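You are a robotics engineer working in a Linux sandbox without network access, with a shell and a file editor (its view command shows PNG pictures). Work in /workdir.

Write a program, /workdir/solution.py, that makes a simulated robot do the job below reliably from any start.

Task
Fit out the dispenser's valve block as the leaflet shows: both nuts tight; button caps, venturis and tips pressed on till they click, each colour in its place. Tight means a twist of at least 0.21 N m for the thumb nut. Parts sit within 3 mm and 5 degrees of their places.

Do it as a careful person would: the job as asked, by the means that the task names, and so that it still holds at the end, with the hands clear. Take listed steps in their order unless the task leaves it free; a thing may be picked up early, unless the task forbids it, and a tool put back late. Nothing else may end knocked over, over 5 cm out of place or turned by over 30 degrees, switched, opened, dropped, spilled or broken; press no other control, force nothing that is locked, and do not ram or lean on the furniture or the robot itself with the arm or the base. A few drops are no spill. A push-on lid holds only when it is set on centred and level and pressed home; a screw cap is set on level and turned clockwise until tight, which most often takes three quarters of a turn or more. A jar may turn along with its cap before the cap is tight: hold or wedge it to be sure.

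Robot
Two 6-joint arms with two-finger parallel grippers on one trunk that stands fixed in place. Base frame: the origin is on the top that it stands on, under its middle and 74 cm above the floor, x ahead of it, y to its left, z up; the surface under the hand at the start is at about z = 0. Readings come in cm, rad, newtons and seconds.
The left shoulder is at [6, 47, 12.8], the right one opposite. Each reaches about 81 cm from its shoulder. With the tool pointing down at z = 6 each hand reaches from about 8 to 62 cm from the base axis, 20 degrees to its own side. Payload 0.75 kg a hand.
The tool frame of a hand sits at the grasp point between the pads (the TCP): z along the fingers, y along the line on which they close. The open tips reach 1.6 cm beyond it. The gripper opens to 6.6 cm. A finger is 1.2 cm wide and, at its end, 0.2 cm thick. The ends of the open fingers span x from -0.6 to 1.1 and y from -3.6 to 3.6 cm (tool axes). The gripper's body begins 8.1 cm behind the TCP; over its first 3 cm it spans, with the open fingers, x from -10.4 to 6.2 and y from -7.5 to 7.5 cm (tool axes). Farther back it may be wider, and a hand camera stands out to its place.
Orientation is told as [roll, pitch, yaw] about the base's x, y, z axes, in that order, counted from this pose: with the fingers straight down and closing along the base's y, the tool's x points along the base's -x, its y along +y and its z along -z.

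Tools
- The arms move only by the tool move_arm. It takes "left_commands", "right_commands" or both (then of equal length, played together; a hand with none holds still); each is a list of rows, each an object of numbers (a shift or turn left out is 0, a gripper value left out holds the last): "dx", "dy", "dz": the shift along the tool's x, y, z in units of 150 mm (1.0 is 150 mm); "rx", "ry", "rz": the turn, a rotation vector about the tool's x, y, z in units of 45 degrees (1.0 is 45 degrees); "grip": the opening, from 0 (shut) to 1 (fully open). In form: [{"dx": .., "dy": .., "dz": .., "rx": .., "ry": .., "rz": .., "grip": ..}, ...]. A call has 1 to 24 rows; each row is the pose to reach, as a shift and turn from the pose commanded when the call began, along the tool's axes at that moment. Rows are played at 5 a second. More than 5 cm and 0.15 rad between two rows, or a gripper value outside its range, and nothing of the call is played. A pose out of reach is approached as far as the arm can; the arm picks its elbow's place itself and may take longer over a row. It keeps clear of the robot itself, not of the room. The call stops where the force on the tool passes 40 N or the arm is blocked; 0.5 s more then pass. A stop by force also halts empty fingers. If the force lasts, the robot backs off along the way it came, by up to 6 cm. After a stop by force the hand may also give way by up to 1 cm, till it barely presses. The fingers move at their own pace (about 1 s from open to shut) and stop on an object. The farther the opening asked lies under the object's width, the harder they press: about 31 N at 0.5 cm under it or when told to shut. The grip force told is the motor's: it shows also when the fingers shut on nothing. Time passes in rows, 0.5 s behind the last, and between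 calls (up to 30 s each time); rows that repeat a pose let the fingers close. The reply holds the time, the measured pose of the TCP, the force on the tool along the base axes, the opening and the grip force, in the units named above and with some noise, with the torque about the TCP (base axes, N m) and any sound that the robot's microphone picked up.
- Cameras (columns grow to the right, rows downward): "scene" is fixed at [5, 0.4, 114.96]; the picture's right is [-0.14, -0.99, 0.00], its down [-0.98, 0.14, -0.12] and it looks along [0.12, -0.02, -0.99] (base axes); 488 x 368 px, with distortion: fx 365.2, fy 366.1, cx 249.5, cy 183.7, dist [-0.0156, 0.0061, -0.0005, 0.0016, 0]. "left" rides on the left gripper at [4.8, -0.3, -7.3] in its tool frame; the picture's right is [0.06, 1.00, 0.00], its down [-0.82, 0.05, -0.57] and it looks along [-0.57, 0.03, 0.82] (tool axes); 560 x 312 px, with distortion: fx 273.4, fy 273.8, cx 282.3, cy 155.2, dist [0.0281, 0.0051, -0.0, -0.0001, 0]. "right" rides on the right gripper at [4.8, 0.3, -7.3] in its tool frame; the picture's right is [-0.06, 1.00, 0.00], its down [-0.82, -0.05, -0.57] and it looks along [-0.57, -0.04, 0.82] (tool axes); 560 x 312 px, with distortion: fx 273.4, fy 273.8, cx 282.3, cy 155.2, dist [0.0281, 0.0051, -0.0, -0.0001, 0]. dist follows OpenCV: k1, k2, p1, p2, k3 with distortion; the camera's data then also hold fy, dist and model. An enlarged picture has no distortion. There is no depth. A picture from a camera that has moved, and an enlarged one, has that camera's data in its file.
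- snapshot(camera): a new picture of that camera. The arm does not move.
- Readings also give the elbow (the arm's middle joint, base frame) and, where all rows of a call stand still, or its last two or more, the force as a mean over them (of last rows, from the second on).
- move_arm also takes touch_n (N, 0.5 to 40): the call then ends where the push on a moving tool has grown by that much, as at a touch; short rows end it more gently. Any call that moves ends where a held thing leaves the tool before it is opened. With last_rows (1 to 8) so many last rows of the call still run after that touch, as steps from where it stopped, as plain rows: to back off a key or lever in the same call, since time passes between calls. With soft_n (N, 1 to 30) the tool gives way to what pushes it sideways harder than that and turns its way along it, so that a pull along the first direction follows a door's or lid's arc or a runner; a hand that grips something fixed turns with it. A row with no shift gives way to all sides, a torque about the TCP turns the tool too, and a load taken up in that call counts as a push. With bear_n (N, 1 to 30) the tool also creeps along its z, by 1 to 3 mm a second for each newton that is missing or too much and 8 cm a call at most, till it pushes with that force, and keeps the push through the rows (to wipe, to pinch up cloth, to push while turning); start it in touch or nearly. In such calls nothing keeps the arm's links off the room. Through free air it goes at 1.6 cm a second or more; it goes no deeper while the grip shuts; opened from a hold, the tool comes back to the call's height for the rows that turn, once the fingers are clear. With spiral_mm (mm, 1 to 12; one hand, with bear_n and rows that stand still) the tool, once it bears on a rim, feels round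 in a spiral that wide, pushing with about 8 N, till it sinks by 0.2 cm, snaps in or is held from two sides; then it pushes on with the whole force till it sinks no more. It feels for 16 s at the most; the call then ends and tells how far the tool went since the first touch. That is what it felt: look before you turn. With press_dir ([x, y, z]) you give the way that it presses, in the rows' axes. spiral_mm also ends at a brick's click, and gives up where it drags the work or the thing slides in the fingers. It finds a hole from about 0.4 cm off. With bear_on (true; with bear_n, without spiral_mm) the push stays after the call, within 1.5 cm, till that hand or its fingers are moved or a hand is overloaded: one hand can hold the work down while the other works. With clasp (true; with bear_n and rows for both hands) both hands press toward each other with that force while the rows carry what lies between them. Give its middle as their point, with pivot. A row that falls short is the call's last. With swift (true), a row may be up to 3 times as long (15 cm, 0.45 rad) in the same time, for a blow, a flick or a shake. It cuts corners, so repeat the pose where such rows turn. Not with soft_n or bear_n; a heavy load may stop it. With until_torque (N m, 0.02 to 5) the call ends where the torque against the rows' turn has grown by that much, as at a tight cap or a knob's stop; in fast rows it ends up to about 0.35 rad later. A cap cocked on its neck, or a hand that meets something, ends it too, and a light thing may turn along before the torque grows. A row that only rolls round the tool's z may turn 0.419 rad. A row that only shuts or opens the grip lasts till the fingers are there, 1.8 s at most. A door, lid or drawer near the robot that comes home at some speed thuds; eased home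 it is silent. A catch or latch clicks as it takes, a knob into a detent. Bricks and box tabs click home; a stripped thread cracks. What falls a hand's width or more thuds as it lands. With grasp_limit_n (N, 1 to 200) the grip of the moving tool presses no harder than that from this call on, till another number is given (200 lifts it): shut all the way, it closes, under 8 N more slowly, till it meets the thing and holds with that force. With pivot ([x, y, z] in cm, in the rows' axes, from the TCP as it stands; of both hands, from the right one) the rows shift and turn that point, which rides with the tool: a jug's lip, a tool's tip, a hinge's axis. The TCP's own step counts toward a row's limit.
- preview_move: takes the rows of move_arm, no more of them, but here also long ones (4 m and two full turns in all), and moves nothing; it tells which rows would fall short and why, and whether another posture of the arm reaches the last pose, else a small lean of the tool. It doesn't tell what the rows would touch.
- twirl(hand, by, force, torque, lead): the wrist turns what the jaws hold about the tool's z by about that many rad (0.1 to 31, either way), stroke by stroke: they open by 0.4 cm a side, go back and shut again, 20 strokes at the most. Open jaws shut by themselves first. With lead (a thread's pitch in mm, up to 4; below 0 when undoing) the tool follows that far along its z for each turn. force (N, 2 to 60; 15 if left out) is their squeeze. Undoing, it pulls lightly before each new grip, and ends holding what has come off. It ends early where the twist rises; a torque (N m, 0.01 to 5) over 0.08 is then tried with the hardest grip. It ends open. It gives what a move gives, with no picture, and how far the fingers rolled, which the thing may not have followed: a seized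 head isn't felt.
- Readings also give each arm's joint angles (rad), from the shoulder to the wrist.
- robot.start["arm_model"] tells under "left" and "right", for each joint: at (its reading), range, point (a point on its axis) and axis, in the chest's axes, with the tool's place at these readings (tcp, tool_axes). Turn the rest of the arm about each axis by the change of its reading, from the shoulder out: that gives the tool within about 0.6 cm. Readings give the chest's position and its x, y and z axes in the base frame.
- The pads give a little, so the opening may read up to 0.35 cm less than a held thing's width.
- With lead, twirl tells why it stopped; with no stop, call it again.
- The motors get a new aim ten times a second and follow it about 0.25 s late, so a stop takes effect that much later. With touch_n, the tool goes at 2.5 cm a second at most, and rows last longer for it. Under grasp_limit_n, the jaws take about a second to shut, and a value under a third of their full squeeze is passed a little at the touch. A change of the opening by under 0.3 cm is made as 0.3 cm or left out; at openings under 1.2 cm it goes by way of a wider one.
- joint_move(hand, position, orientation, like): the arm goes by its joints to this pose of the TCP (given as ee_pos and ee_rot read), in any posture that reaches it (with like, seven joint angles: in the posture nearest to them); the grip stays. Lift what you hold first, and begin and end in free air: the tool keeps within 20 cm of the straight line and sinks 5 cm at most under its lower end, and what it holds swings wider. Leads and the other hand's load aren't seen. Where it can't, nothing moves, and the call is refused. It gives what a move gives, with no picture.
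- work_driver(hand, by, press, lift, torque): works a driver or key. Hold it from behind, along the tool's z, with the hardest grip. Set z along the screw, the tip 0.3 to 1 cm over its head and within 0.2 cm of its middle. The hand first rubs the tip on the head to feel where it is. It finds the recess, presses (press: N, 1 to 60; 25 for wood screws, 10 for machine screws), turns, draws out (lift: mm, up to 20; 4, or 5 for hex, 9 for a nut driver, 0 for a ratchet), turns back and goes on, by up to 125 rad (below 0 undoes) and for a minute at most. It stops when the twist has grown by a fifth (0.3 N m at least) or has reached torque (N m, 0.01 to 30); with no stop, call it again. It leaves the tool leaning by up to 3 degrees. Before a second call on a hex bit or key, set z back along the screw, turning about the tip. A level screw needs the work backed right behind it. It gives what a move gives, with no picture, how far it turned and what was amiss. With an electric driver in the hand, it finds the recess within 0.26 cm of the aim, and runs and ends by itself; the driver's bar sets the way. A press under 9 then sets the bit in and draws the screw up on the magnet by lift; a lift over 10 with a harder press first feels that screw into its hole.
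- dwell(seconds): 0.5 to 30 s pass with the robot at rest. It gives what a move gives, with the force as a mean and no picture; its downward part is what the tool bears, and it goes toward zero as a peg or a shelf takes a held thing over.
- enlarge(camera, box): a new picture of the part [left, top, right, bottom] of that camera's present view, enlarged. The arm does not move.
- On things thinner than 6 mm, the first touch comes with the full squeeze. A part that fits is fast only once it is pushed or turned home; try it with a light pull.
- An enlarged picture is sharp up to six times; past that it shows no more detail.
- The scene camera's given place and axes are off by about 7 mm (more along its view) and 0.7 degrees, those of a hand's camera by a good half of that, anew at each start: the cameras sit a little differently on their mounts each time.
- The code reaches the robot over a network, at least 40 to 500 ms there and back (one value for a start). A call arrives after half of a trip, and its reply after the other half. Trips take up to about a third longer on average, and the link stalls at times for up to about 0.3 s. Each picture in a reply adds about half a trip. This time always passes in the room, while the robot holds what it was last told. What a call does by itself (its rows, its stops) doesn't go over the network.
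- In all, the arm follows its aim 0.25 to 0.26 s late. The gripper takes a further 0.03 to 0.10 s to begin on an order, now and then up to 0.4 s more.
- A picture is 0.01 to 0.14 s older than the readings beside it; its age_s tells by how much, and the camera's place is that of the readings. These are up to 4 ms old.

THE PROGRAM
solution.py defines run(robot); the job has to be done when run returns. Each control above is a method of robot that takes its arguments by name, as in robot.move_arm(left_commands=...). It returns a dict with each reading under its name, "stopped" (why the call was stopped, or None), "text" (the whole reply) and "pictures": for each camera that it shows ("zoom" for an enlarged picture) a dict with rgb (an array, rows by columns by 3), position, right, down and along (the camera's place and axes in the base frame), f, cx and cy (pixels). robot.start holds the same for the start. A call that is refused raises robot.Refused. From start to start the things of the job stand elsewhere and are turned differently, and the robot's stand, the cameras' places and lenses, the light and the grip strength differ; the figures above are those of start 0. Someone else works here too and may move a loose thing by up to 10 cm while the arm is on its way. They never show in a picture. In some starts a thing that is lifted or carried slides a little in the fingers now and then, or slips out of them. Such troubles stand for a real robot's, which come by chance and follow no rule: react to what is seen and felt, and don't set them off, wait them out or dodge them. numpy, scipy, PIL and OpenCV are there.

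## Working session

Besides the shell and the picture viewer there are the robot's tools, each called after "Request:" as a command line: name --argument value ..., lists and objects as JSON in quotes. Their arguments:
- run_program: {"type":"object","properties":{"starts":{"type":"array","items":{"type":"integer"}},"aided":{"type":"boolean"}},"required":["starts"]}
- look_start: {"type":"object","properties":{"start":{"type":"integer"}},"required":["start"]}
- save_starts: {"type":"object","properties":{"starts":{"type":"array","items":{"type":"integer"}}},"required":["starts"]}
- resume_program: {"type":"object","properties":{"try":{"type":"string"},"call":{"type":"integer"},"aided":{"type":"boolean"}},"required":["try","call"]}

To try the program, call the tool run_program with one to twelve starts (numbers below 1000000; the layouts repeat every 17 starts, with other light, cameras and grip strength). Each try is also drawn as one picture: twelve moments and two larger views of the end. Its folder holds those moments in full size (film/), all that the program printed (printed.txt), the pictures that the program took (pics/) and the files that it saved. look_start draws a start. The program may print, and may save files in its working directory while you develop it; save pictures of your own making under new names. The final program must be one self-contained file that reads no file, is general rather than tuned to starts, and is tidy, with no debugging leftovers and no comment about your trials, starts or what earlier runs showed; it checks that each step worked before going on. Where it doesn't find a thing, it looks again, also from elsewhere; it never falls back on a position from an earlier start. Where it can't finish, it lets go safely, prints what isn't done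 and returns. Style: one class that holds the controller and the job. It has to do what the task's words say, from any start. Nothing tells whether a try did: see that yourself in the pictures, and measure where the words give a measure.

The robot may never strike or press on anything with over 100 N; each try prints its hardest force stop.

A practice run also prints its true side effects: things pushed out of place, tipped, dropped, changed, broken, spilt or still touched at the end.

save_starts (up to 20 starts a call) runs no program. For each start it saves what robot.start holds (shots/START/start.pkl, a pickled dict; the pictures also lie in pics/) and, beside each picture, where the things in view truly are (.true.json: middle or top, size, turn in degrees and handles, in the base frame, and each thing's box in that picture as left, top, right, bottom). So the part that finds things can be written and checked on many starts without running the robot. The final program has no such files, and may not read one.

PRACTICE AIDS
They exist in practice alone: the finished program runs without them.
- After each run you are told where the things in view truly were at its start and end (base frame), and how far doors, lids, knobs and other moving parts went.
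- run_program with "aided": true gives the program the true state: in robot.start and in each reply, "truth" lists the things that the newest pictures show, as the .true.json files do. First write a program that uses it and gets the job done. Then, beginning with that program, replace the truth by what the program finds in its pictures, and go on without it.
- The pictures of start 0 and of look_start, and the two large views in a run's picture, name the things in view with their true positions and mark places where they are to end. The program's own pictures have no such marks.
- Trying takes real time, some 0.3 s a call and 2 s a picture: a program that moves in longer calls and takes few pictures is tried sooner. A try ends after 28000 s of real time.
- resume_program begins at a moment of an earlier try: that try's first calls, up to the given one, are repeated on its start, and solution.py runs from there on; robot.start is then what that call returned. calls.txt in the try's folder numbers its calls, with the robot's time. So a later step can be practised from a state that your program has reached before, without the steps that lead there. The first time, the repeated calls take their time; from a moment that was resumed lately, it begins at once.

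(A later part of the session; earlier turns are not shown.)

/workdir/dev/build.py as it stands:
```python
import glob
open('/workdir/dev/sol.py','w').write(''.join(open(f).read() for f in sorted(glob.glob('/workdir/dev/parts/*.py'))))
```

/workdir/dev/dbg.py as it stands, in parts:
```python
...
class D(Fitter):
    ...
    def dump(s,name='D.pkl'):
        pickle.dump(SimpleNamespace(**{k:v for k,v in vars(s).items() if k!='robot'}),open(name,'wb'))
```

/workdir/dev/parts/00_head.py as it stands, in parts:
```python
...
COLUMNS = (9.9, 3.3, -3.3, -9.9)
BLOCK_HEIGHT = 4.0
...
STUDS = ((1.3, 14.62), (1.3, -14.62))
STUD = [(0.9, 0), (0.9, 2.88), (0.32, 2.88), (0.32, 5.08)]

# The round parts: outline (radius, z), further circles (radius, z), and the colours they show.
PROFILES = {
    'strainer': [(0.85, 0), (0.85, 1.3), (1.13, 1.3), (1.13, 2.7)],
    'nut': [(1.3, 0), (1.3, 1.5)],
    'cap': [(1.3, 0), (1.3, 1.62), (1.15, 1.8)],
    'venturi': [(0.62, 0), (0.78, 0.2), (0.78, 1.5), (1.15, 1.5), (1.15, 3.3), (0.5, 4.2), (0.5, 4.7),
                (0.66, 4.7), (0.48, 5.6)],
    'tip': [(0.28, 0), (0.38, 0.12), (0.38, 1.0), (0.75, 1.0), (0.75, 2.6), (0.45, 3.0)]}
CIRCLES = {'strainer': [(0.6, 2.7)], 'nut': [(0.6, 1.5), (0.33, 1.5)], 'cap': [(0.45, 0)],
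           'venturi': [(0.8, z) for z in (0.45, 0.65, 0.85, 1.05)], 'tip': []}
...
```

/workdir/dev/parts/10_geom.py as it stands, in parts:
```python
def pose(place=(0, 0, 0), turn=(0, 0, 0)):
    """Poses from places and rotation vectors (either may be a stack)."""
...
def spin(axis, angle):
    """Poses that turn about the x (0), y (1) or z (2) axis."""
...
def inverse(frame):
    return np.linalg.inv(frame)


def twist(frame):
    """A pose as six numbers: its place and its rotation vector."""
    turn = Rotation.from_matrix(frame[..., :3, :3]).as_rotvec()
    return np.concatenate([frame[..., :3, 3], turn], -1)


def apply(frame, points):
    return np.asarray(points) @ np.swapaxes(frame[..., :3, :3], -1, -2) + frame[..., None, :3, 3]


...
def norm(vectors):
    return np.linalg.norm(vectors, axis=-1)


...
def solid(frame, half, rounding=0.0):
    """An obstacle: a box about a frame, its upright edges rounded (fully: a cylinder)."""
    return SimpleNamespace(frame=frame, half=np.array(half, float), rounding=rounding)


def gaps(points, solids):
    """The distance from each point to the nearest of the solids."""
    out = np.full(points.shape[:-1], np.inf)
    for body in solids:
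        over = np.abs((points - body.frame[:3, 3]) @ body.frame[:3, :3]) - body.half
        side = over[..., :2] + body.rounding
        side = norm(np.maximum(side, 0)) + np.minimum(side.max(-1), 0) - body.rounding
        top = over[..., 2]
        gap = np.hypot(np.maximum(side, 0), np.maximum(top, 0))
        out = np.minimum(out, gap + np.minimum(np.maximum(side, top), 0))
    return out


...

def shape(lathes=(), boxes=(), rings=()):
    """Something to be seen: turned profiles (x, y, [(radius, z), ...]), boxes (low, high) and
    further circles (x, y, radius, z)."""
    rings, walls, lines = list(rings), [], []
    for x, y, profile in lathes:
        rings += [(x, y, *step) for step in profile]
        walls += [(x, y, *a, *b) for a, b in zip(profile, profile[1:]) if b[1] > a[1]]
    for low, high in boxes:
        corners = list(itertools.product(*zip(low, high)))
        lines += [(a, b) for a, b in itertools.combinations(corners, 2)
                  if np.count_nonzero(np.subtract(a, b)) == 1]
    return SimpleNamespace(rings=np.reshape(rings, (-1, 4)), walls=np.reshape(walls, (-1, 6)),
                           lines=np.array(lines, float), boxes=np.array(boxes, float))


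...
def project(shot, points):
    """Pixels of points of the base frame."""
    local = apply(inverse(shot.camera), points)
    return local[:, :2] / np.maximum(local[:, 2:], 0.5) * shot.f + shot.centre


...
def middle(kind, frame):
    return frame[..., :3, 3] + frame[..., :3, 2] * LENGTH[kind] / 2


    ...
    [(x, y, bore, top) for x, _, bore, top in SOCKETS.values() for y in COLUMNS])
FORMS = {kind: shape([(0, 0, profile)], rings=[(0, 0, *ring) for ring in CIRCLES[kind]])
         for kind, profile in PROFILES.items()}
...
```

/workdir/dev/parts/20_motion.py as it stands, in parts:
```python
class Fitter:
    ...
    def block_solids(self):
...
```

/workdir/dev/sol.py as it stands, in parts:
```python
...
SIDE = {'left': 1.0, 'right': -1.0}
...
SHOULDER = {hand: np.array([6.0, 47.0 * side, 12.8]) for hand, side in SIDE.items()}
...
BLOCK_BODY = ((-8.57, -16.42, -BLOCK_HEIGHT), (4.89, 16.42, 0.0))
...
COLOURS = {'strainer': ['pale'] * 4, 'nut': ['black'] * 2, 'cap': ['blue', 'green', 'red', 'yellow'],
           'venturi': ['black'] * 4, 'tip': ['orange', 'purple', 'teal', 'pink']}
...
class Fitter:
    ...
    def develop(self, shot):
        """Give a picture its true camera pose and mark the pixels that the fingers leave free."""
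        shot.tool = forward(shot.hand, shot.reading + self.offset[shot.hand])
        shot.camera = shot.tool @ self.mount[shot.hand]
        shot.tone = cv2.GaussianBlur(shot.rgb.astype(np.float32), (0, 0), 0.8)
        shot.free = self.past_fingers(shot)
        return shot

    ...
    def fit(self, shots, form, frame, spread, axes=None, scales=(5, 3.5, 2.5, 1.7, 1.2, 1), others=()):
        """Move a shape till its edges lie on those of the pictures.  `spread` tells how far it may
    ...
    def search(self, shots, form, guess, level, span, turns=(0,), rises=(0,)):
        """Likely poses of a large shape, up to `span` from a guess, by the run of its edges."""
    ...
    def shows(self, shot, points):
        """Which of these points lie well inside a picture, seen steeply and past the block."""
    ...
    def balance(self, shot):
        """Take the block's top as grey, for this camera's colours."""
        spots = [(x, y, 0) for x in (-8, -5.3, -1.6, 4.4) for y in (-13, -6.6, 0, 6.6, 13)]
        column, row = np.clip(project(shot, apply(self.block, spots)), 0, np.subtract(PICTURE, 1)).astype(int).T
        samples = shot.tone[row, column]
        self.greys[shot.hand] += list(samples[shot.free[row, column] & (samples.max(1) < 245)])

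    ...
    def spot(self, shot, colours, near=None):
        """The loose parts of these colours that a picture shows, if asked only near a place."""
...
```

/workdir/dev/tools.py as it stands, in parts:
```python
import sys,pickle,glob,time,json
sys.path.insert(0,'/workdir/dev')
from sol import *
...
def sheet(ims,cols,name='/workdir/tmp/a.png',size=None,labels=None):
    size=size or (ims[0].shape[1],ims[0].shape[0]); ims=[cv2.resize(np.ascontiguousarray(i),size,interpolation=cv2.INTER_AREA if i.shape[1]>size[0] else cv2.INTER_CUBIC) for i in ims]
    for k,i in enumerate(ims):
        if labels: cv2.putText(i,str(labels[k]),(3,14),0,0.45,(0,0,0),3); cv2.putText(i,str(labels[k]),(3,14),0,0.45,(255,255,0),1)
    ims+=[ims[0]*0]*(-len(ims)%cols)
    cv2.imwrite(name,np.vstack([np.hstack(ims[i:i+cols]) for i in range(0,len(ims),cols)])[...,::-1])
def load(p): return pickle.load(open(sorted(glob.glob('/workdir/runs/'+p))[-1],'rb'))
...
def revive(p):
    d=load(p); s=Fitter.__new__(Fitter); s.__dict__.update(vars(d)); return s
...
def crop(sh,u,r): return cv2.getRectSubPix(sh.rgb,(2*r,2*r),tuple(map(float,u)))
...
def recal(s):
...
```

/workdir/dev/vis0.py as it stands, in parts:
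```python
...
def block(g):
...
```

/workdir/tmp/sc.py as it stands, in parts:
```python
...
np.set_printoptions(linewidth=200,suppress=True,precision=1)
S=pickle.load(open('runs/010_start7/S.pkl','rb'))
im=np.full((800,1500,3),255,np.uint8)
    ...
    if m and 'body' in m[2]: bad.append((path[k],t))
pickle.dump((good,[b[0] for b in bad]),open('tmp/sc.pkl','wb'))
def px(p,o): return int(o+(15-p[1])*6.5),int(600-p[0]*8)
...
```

```bash
cd /workdir && cat > tmp/q.py <<'E'
import sys,re; sys.path.insert(0,'/workdir/dev')
from tools import *
S=pickle.load(open('runs/010_start7/S.pkl','rb'))
print(len(S))
from collections import Counter
print(Counter(re.sub(r'[-\d.]+','#',t) for p,t in S).most_common(12))
good,bad=pickle.load(open('tmp/sc.pkl','rb'))
print(len(good),len(bad))
E
python tmp/q.py; cat runs/010_start7/solution.py | tail -30
```

```text
500
[('every row is in reach', 311), ("right hand would fall short: row #, #, #, # (row #: the arm would meet the robot's body; short by # cm and # rad; no clear posture reaches the last pose from here)", 29), ("right hand would fall short: row #, #, # (row #: the arm would meet the robot's body; short by # cm and # rad; no clear posture reaches the last pose from here)", 24), ("right hand would fall short: row # (row #: the arm would meet the robot's body; short by # cm and # rad; no clear posture reaches the last pose from here; it does with the tool turned by [#, #, #] rad about the base axes)", 21), ("right hand would fall short: row #, #, #, #, # (row #: the arm would meet the robot's body; short by # cm and # rad; no clear posture reaches the last pose from here)", 21), ("right hand would fall short: row #, #, # (row #: the arm would meet the robot's body; short by # cm and # rad; no clear posture reaches the last pose from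 here; it does with the tool turned by [#, #, #] rad about the base axes)", 15), ('right hand would fall short: row # (row #: joint # at its end (# is at the shoulder); short by # cm and # rad; another posture of the arm reaches the last pose)', 11), ("right hand would fall short: row #, # (row #: the arm would meet the robot's body; short by # cm and # rad; no clear posture reaches the last pose from here; it does with the tool turned by [#, #, #] rad about the base axes)", 9), ("right hand would fall short: row #, #, #, # (row #: the arm would meet the robot's body; short by # cm and # rad; no clear posture reaches the last pose from here; it does with the tool turned by [#, #, #] rad about the base axes)", 9), ("right hand would fall short: row #, # (row #: the arm would meet the robot's body; short by # cm and # rad; no clear posture reaches the last pose from here)", 9), ('right hand would fall short: row #, #, # (row #: joint # at its end (# is at the shoulder); short by # cm and # rad; another posture of the arm reaches the last pose)', 8), ("right hand would fall short: row #, #, #, #, #, # (row #: the arm would meet the robot's body; short by # cm and # rad; no clear posture reaches the last pose from here)", 7)]
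5412 156
        if h=='left': robot.joint_move(hand='right',position=[25,-38,25],orientation=[0,0,0])
        p=np.array(p,float); q0=ik(h,p,R)[0]
        try: r=robot.joint_move(hand=h,position=list(p),orientation=eul(R),like=[q0[0],q0[1],0,*q0[2:]]); r=robot.dwell(seconds=8)
        except robot.Refused as e: print(h,q0,e); continue
        log=[([],r['time'],pose(r,h),q6(r,h),r[h+'_contact_force'])]
        for i in range(60):
            qs=[]
            for k in range(rng.integers(1,4)):
                qs+=[q0+rng.normal(size=6)*np.array([5,13,8,5,5,8])*1e-3*rng.choice([.4,1,1.5])]*rng.integers(1,3)
            P=[fk(h,q) for q in qs]
            r=robot.move_arm(**{h+'_commands':[row(R.T@(a-p),Rot.from_matrix(R.T@B).as_rotvec()) for a,B in P]})
            p,R=P[-1]
            log.append((qs,r['time'],pose(r,h),q6(r,h),r[h+'_contact_force']))
            if i%6==5:
                r=robot.dwell(seconds=1.5); log.append(([],r['time'],pose(r,h),q6(r,h),r[h+'_contact_force']))
        L.append((h,q0,log))
    pickle.dump(L,open('L.pkl','wb')); print(time.time()-t0)

    h='right'; p0=np.array([28,-35,25.]); robot.joint_move(hand='left',position=[20,47,25],orientation=[0,0,0]); robot.joint_move(hand=h,position=list(p0),orientation=[0,0,0])
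    qa=ik(h,p0,R0)[0]; S=[]
    while len(S)<500:
        p=np.array([rng.uniform(0,50),rng.uniform(-58,15),rng.uniform(0,12)])
        R=Rz(rng.uniform(-np.pi,np.pi))@Ry(rng.uniform(-1,1)*rng.choice([0.1,1]))@R0
        qs=[q for q in ik(h,p,R) if q[4]>0]
        if not qs: continue
        qb=qs[0]
        path=[qa+(qb-qa)*t for t in np.linspace(0,1,13)[1:]]
        r=robot.preview_move(right_commands=[row(R0.T@(a-p0),Rot.from_matrix(R0.T@B).as_rotvec()) for a,B in [fk(h,q) for q in path]])
        S.append((path,r['text']))
    pickle.dump(S,open('S.pkl','wb')); print(time.time()-t0)
```

```bash
cd /workdir && python - <<'E'
import re
p='dev/parts/00_head.py'; s=open(p).read()
s=s.replace('''STUD = [(0.9, 0), (0.9, 2.88), (0.32, 2.88), (0.32, 5.08)]
''','''STUD = [(0.9, 0), (0.9, 2.88), (0.32, 2.88), (0.32, 5.08)]
BLOCK_LUGS = (((-3.2, -19, -BLOCK_HEIGHT), (-0.5, 19, -2.4)), ((1.1, 0, -3.0), (3.1, 18.6, -0.8)))
# The plate (origin in the middle of its underside), the rests under it, and the boards.
PLATE_BODY = ((-2.7, -16.2, 0), (2.7, 16.2, 0.8))
PLATE_HOLES = [(-1.3, y, 0.7) for y in COLUMNS] + [(0, y, 0.405) for _, y in STUDS]
REST_HEIGHT = 1.4
RESTS = [((-4.1, y - 0.7, -REST_HEIGHT), (4.1, y + 0.7, 0)) for y in (-6.45, 6.45)]
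BOARD_BODY = ((-7.5, -10, 0), (7.5, 10, 1.8))
# The leaflet on its easel (origin in the middle of its lower edge): half width, lean, height, depth.
LEAFLET_SIZE = (21, 0.585, 29, 19)
''')
open(p,'w').write(s)
p='dev/parts/10_geom.py'; s=open(p).read()
s=s.replace('''def gaps(points''','''def crate(frame, corners):
    low, high = np.array(corners, float)
    return solid(frame @ pose((low + high) / 2), (high - low) / 2)


def gaps(points''')
s=s.replace('''def shape(lathes=(), boxes=(), rings=()):
    """Something to be seen: turned profiles (x, y, [(radius, z), ...]), boxes (low, high) and
    further circles (x, y, radius, z)."""
    rings, walls, lines = list(rings), [], []''','''def shape(lathes=(), boxes=(), rings=(), lines=()):
    """Something to be seen: turned profiles (x, y, [(radius, z), ...]), boxes (low, high),
    further circles (x, y, radius, z) and further lines (start, end)."""
    rings, walls, lines = list(rings), [], list(lines)''')
s=s.replace('''FORMS = {''','''PLATE = shape(boxes=[PLATE_BODY], rings=[(*hole, PLATE_BODY[1][2]) for hole in PLATE_HOLES])
BOARD = shape(boxes=[BOARD_BODY])
LEAFLET = shape(lines=[((0, -LEAFLET_SIZE[0], 0), (0, LEAFLET_SIZE[0], 0))]
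                + [((0, y, 0), (8 * LEAFLET_SIZE[1], y, 8)) for y in (-LEAFLET_SIZE[0], LEAFLET_SIZE[0])])
FORMS = {''')
open(p,'w').write(s)
E
python dev/build.py; cat > tmp/q.py <<'E'
import sys; sys.path.insert(0,'/workdir/dev')
from tools import *
for st in (0,2,3,6,7,8,11,15):
    s=revive(f'014_start{st}/D.pkl'); recal(s)
    sv=[sh for sh in s.shots if sh.tag=='survey']; cal=[sh for sh in s.shots if sh.tag=='cal']
    if not sv: print(st,'no survey'); continue
    out={}; t0=time.time()
    for name,form,at,level in (('bl',BOARD,(5.6,32.4,-4),1.8),('br',BOARD,(5.6,-32.4,-4),1.8),('pl',PLATE,(13.5,-1,-2.6),2.2),('lf',LEAFLET,(23,0,-4),0)):
        g=s.block@pose(at); sh=[x for x in sv+cal if s.shows(x,apply(g,[(0,0,0),(0,12,0),(0,-12,0)])).any()]
        G=s.search(sh,form,g,level,10,np.arange(-.24,.25,.04))[:3]
        F=[s.fit(sh,form,f,(2,2,.05,.003,.003,.1),scales=(5,3.5,2.5,2)) for f in G]; f=max(F,key=lambda f:f.score)
        out[name]=f.frame; print(st,name,len(sh),twist(inverse(s.block)@f.frame)[[0,1,2,5]],[round(x.score,2) for x in F],f.count)
    print(time.time()-t0)
    for sh in s.shots:
        for k in ('tone','free'): delattr(sh,k)
    s.out=out; pickle.dump(SimpleNamespace(**vars(s)),open(f'tmp/S{st}.pkl','wb'))
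E
python tmp/q.py
```

```text
0 bl 7 [ 5.612 32.521 -3.984  0.003] [np.float64(0.92), np.float64(0.91), np.float64(0.92)] 495
0 br 7 [  5.657 -32.477  -3.954  -0.001] [np.float64(0.93), np.float64(0.93), np.float64(0.93)] 446
0 pl 12 [14.977  1.459 -2.62  -0.022] [np.float64(0.91), np.float64(0.91), np.float64(0.91)] 1123
0 lf 8 [22.283 -0.942 -3.973  0.057] [np.float64(0.9), np.float64(0.9), np.float64(0.73)] 189
1.4901926517486572
2 bl 10 [ 5.605 32.41  -3.943 -0.002] [np.float64(0.95), np.float64(0.95), np.float64(0.95)] 682
2 br 11 [  5.569 -32.44   -3.892  -0.001] [np.float64(0.94), np.float64(0.94), np.float64(0.94)] 634
2 pl 12 [13.628  0.003 -2.521 -0.003] [np.float64(0.9), np.float64(0.9), np.float64(0.9)] 1202
2 lf 8 [23.474 -2.124 -3.989 -0.01 ] [np.float64(0.94), np.float64(0.9), np.float64(0.78)] 217
1.5322496891021729
3 bl 9 [ 5.612 32.5   -3.997  0.   ] [np.float64(0.93), np.float64(0.93), np.float64(0.93)] 525
3 br 10 [  5.711 -32.504  -3.934   0.002] [np.float64(0.89), np.float64(0.89), np.float64(0.89)] 670
3 pl 11 [13.667  0.011 -2.588  0.001] [np.float64(0.91), np.float64(0.91), np.float64(0.91)] 1150
3 lf 7 [21.849 -0.949 -3.983  0.088] [np.float64(0.9), np.float64(0.89), np.float64(0.92)] 183
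1.3366172313690186
6 bl 8 [ 5.501 32.482 -3.941  0.006] [np.float64(0.93), np.float64(0.93), np.float64(0.93)] 547
6 br 8 [  5.503 -32.445  -3.956  -0.001] [np.float64(0.97), np.float64(0.97), np.float64(0.97)] 521
6 pl 12 [16.264 -0.411 -2.556 -0.09 ] [np.float64(0.93), np.float64(0.93), np.float64(0.93)] 1123
6 lf 7 [23.026 -0.634 -3.979 -0.001] [np.float64(0.83), np.float64(0.85), np.float64(0.84)] 217
1.2657170295715332
7 bl 8 [ 5.715 32.473 -3.949 -0.004] [np.float64(0.9), np.float64(0.9), np.float64(0.9)] 532
7 br 9 [  3.757 -32.524  -3.895   0.014] [np.float64(0.89), np.float64(0.89), np.float64(0.89)] 541
7 pl 11 [15.69  -1.882 -2.553  0.138] [np.float64(0.92), np.float64(0.92), np.float64(0.78)] 1082
7 lf 6 [22.926  0.511 -3.982 -0.032] [np.float64(0.95), np.float64(0.9), np.float64(0.73)] 205
1.321946144104004
8 bl 10 [ 5.53  32.476 -3.941  0.002] [np.float64(0.92), np.float64(0.92), np.float64(0.92)] 559
8 br 8 [  4.837 -33.69   -3.956  -0.005] [np.float64(0.9), np.float64(0.9), np.float64(0.92)] 446
8 pl 9 [11.338 -4.696 -2.524  0.088] [np.float64(0.89), np.float64(0.89), np.float64(0.88)] 1224
8 lf 5 [23.18   0.047 -3.994  0.001] [np.float64(0.89), np.float64(0.71), np.float64(0.81)] 166
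1.2853100299835205
11 bl 8 [ 5.482 32.475 -3.941  0.004] [np.float64(0.96), np.float64(0.96), np.float64(0.96)] 445
11 br 5 [  5.576 -32.506  -3.956  -0.   ] [np.float64(0.99), np.float64(0.99), np.float64(0.99)] 305
11 pl 10 [12.398 -2.888 -2.57   0.009] [np.float64(0.92), np.float64(0.92), np.float64(0.69)] 1258
11 lf 6 [23.078  0.272 -3.98   0.003] [np.float64(0.94), np.float64(0.93), np.float64(0.67)] 192
1.1649527549743652
15 bl 9 [ 5.685 32.443 -3.938 -0.003] [np.float64(0.95), np.float64(0.95), np.float64(0.95)] 590
15 br 10 [  6.074 -33.211  -3.908  -0.002] [np.float64(0.93), np.float64(0.93), np.float64(0.93)] 598
15 pl 11 [12.434  1.163 -2.542  0.12 ] [np.float64(0.85), np.float64(0.85), np.float64(0.85)] 1150
15 lf 8 [21.883  5.485 -3.986  0.058] [np.float64(0.87), np.float64(0.88), np.float64(0.67)] 207
1.3732709884643555
```

```bash
cd /workdir && cat > tmp/d1.py <<'E'
import sys; sys.path.insert(0,'/workdir/dev')
from tools import *
class T(Fitter):
    def tops(s): return [crate(s.out[k],BOARD_BODY) for k in ('bl','br')]
    def scenery(s):
        L=s.out['lf']
        return ([crate(s.block,c) for c in (BLOCK_BODY,*BLOCK_LUGS)]+s.block_solids()+[crate(s.out['pl'],c) for c in (PLATE_BODY,*RESTS)]+[solid(pose(),(5.5,5.5,10),5.5)]
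          +[solid(pose((*SHOULDER[h][:2],0)),(10.8,10.8,2),9) for h in SIDE]+[solid(L@spin(1,0.53)@pose((0.1,0,16.5)),(0.3,21.3,16.8))])
def get(st):
    s=T.__new__(T); s.__dict__.update(vars(pickle.load(open(f'/workdir/tmp/S{st}.pkl','rb')))); s.greys={h:[] for h in SIDE}
    for sh in s.shots:
        s.develop(sh)
        if sh.tag=='cal': s.balance(sh)
    return s
ALL=sorted({c for v in COLOURS.values() for c in v})
if __name__=='__main__':
  for st in map(int,sys.argv[1:]):
    s=get(st); t0=time.time(); F=[]
    for sh in s.shots:
        if sh.tag=='survey':
            for p in s.spot(sh,ALL): p.shot=sh; F.append(p)
    tr={}
    for sh in s.shots:
        if sh.tag=='survey':
            for t in sh.truth: tr[(t['name'],*np.round(t['centre'][:2]))]=t
    tr=[t for t in tr.values() if 'plate' not in t['name']]
    print('start',st,round(time.time()-t0,1),'s',len(F))
    used=set()
    for t in sorted(tr,key=lambda t:t['name']):
        m=[k for k,p in enumerate(F) if norm(middle(p.kind,p.frame)[:2]-t['centre'][:2])<2.0]; used|=set(m)
        print(' ',t['name'].split()[-1][:4],t['centre'],t['tilt'],' '.join(f"{F[k].kind[0]}{F[k].colour[:2]}{F[k].frame[2,2]:.0f}:{F[k].agreement:.2f}" for k in m))
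    print('  extra',' | '.join(f"{p.kind} {p.colour} {np.round(middle(p.kind,p.frame))} {p.agreement:.2f}" for k,p in enumerate(F) if k not in used))
E
python tmp/d1.py 0 7
```

```text
start 0 7.1 s 116
  cap [29.2, -43.4, 2.7] 0 cbl0:0.82 cbl0:0.85 cbl1:0.75 cbl0:0.57
  cap [33.6, -27.2, 1.3] 89 cgr0:0.79 cgr0:0.86 cgr0:0.84 cgr0:0.77
  cap [29.2, -52.3, 0.9] 0 nbl0:0.81 cre0:0.80 nbl0:0.89 cre0:0.81 nbl0:0.69 cre0:0.63 nbl0:0.57 vbl1:0.75 cre0:0.57
  stra [12.5, 28.2, 1.4] 0 spa1:0.68 spa-1:0.89 spa0:0.71
  stra [45.1, 23.9, 1.4] 0 spa0:0.81 spa1:0.84 spa1:0.81
  stra [18.3, 11.8, 1.4] 0 spa-1:0.80 spa1:0.92 spa1:0.90 spa1:0.91
  stra [23.0, 33.2, 1.4] 0 spa1:0.92 spa1:0.90
  tip [25.1, -54.0, 0.8] 90 tor-1:0.73 tor0:0.60 tor-1:0.65 tor-1:0.61
  tip [39.7, -25.1, 0.8] 90 tpu0:0.86 tpu0:0.85 tpu0:0.67 tpu0:0.84
  tip [23.8, -27.8, 0.8] 90 tte0:0.87 tte0:0.83 tte0:0.83 tte0:0.86
  tip [26.3, -46.9, 0.8] 90 tpi0:0.92 tpi0:0.87 tpi0:0.92 tpi0:0.90
  vent [38.1, 40.4, 1.2] 90 vbl0:0.72 vbl0:0.81 spa0:0.78 nbl0:0.74 spa-1:0.66 nbl0:0.74 nbl0:0.72 spa0:0.78
  vent [35.3, 13.9, 1.2] 90 vbl0:0.84 spa0:0.78 vbl0:0.77 spa0:0.59 nbl0:0.74 spa0:0.78
  vent [52.6, 19.2, 1.2] 90 vbl0:0.78 nbl0:0.84 spa0:0.76 vbl0:0.82 spa-1:0.67 nbl0:0.76 spa0:0.80
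  vent [60.8, 25.3, 1.2] 90 nbl0:0.77 spa0:0.77 nbl0:0.74 spa0:0.60 vbl0:0.82 spa0:0.82
  extra strainer pale [55. 19.  1.] 0.66 | cap blue [39. 74.  1.] 0.54 | strainer pale [49. 55.  1.] 0.60 | nut black [ -8. -16.   1.] 0.80 | strainer pale [69. 59.  1.] 0.61 | nut black [37.  6.  1.] 0.53 | strainer pale [37.  7.  1.] 0.53 | nut black [17. 45.  1.] 0.59 | strainer pale [-10.  47.   1.] 0.69 | strainer pale [-14.  47.   1.] 0.71 | strainer pale [16. 49.  1.] 0.53 | strainer pale [16. 59.  1.] 0.69 | nut black [-2. 37.  1.] 0.72 | cap blue [32. 74.  1.] 0.60 | strainer pale [70. 13.  1.] 0.75 | venturi black [ 13. -71.   1.] 0.78 | nut black [ 48. -30.   1.] 0.73 | strainer pale [ 17. -72.   1.] 0.74 | cap yellow [ 53. -37.   1.] 0.60 | nut black [-10.  14.   1.] 0.75 | strainer pale [-10.  14.   1.] 0.75 | nut black [ 38. -16.   1.] 0.63 | venturi black [ 75. -27.   1.] 0.75 | strainer pale [ 71. -29.   1.] 0.62 | strainer pale [ 49. -29.   1.] 0.58 | cap yellow [ 54. -37.   1.] 0.67 | nut black [ 38. -15.   1.] 0.81 | nut black [ 49. -29.   1.] 0.87 | strainer pale [37.  3.  1.] 0.62 | strainer pale [ 37. -20.   1.] 0.56 | nut black [ 37. -18.   1.] 0.61 | nut black [ -7. -42.   1.] 0.60 | strainer pale [ 36. -19.   1.] 0.58 | nut black [ 37. -19.   1.] 0.65 | nut black [ 49. -29.   1.] 0.82 | strainer pale [ 36. -20.   1.] 0.59 | cap yellow [ 53. -36.   1.] 0.78 | strainer pale [ 69. -29.   1.] 0.57 | strainer pale [ 60. -71.   1.] 0.79 | nut black [ 20. -78.   1.] 0.72 | nut black [  7. -68.   1.] 0.78 | strainer pale [ 45. -80.   1.] 0.73 | strainer pale [ 19. -79.   1.] 0.72 | strainer pale [  8. -68.   1.] 0.79
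start 7 10.3 s 148
  cap [46.1, -19.7, 0.9] 0 cbl0:0.86 cbl0:0.85 cbl0:0.66 cbl0:0.86
  cap [32.4, -45.5, 1.3] 90 cgr0:0.88 cgr0:0.83 cgr0:0.83
  cap [39.8, -33.5, 2.7] 0 nbl0:0.89 cre0:0.87 nbl1:0.94 cre1:0.92 nbl1:0.66 nbl1:0.66 cre0:0.65 nbl1:0.93 cre1:0.92 nbl1:0.90 cre-1:0.89
  cap [25.6, -40.6, 0.9] 0 cye0:0.71 cye0:0.80 nbl0:0.56 spa0:0.51 cye0:0.85 cye0:0.52 cye0:0.72
  stra [55.0, 33.2, 1.4] 0 spa-1:0.68 spa1:0.86 spa-1:0.64 spa1:0.77
  stra [12.7, 34.0, 1.4] 0 spa-1:0.85 spa1:0.88 spa1:0.87 spa1:0.92
  stra [27.8, 27.5, 1.4] 0 spa1:0.88 spa0:0.74 spa1:0.89 spa1:0.89 spa1:0.92 spa0:0.88
  stra [20.7, 51.2, 1.4] 0 spa1:0.92 spa1:0.70 spa1:0.89
  tip [36.6, -9.5, 0.7] 90 tor0:0.71 tor-1:0.71 tor0:0.77 tor1:0.55
  tip [23.3, -28.0, 0.7] 90 tpu0:0.84 tpu0:0.83 tpu0:0.82 tpu0:0.67 tpu0:0.78 tpu0:0.69 tpu0:0.85 tpu0:0.83
  tip [52.2, -27.3, 0.8] 90 tte0:0.81 tte0:0.80 tte-1:0.76 tte0:0.78 tte-1:0.65
  tip [50.6, -22.9, 0.7] 90 tpi0:0.88 tpi0:0.89 tpi-1:0.59
  vent [22.1, 21.3, 1.2] 90 nbl0:0.68 vbl0:0.84 spa0:0.64 nbl0:0.66 spa0:0.70 vbl0:0.77 spa0:0.61 nbl0:0.63 vbl0:0.84 spa-1:0.56 nbl0:0.56 nbl0:0.69
  vent [46.1, 38.3, 1.2] 90 nbl0:0.64 vbl-1:0.75 spa-1:0.78 vbl0:0.84 spa0:0.70 vbl0:0.69 spa0:0.70 vbl0:0.73 spa-1:0.85 vbl0:0.80 spa-1:0.65 vbl0:0.84 spa0:0.59
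  vent [12.6, 21.3, 1.2] 90 nbl0:0.68 vbl0:0.76 nbl0:0.77 spa-1:0.68 vbl0:0.81 spa0:0.65 nbl0:0.68 spa0:0.51 nbl0:0.64 nbl0:0.79 spa0:0.82
  vent [52.2, 44.4, 1.2] 90 vbl0:0.79 spa0:0.75 vbl0:0.80 spa0:0.76 nbl0:0.57 vbl0:0.77 spa0:0.63
  extra nut black [32. 64.  1.] 0.51 | nut black [25. 72.  1.] 0.51 | strainer pale [48. 66.  1.] 0.73 | strainer pale [74. 67.  1.] 0.70 | nut black [35.  9.  1.] 0.53 | strainer pale [35.  9.  1.] 0.50 | nut black [22. 33.  1.] 0.53 | nut black [58. 22.  1.] 0.75 | strainer pale [59. 25.  1.] 0.69 | nut black [-23.  51.   1.] 0.65 | strainer pale [-8. 30.  1.] 0.66 | strainer pale [26. 68.  1.] 0.73 | venturi black [-25.  58.   1.] 0.73 | strainer pale [-9. 42.  1.] 0.57 | venturi black [ 14. -67.   3.] 0.73 | nut black [ 26. -19.   1.] 0.87 | nut black [ 39. -44.   1.] 0.82 | nut black [ 39. -44.   1.] 0.86 | strainer pale [ 12. -68.   1.] 0.50 | strainer pale [ 24. -69.   1.] 0.73 | nut black [35.  4.  1.] 0.55 | strainer pale [ 25. -19.   1.] 0.79 | strainer pale [35.  3.  1.] 0.54 | venturi black [ -8. -44.   1.] 0.71 | nut black [ 26. -19.   1.] 0.84 | strainer pale [ -8. -49.   1.] 0.63 | strainer pale [ 61. -71.   1.] 0.72 | nut black [36. -6.  1.] 0.63 | nut black [ 26. -19.   1.] 0.82 | nut black [ 36. -11.   1.] 0.60 | strainer pale [35.  1.  1.] 0.52 | nut black [ 73. -19.   1.] 0.65 | strainer pale [ -7. -42.   1.] 0.54 | strainer pale [ 15. -58.   1.] 0.70 | nut black [ 25. -19.   1.] 0.81 | nut black [ 26. -19.   1.] 0.71 | strainer pale [ 45. -76.   1.] 0.70 | strainer pale [ 19. -76.   1.] 0.72 | strainer pale [  9. -61.   1.] 0.51 | nut black [ 26. -19.   1.] 0.67 | nut black [ 39. -44.   1.] 0.86 | strainer pale [ 40. -63.   1.] 0.79 | strainer pale [ 54. -75.   1.] 0.69
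```

```bash
cd /workdir && cat > tmp/q.py <<'E'
import sys; sys.path.insert(0,'/workdir/tmp')
from d1 import *
ims=[];lab=[]
for st,pts in ((0,[(12.5,28.2,1.4),(35.3,13.9,1.2),(49,-29.3,.8),(38,-15,.8),(33.6,-27.2,1.3),(25.1,-54,.8)]),(7,[(46.1,38.3,1.2),(26,-19,.8),(39,-44,2.6),(55,33.2,1.4),(36.6,-9.5,.7),(39.8,-33.5,2.7)])):
    s=get(st)
    for c in pts:
        c=np.array(c); L=[sh for sh in s.shots if sh.tag in('survey',) and s.shows(sh,c[None])[0]]
        L=(L*3)[:3]
        for sh in L: ims.append(crop(sh,project(sh,c[None])[0],36)); lab.append(f'{st} {c[:2]}')
sheet(ims,9,size=(180,180),labels=lab)
E
python tmp/q.py
```

```text
(no output)
```

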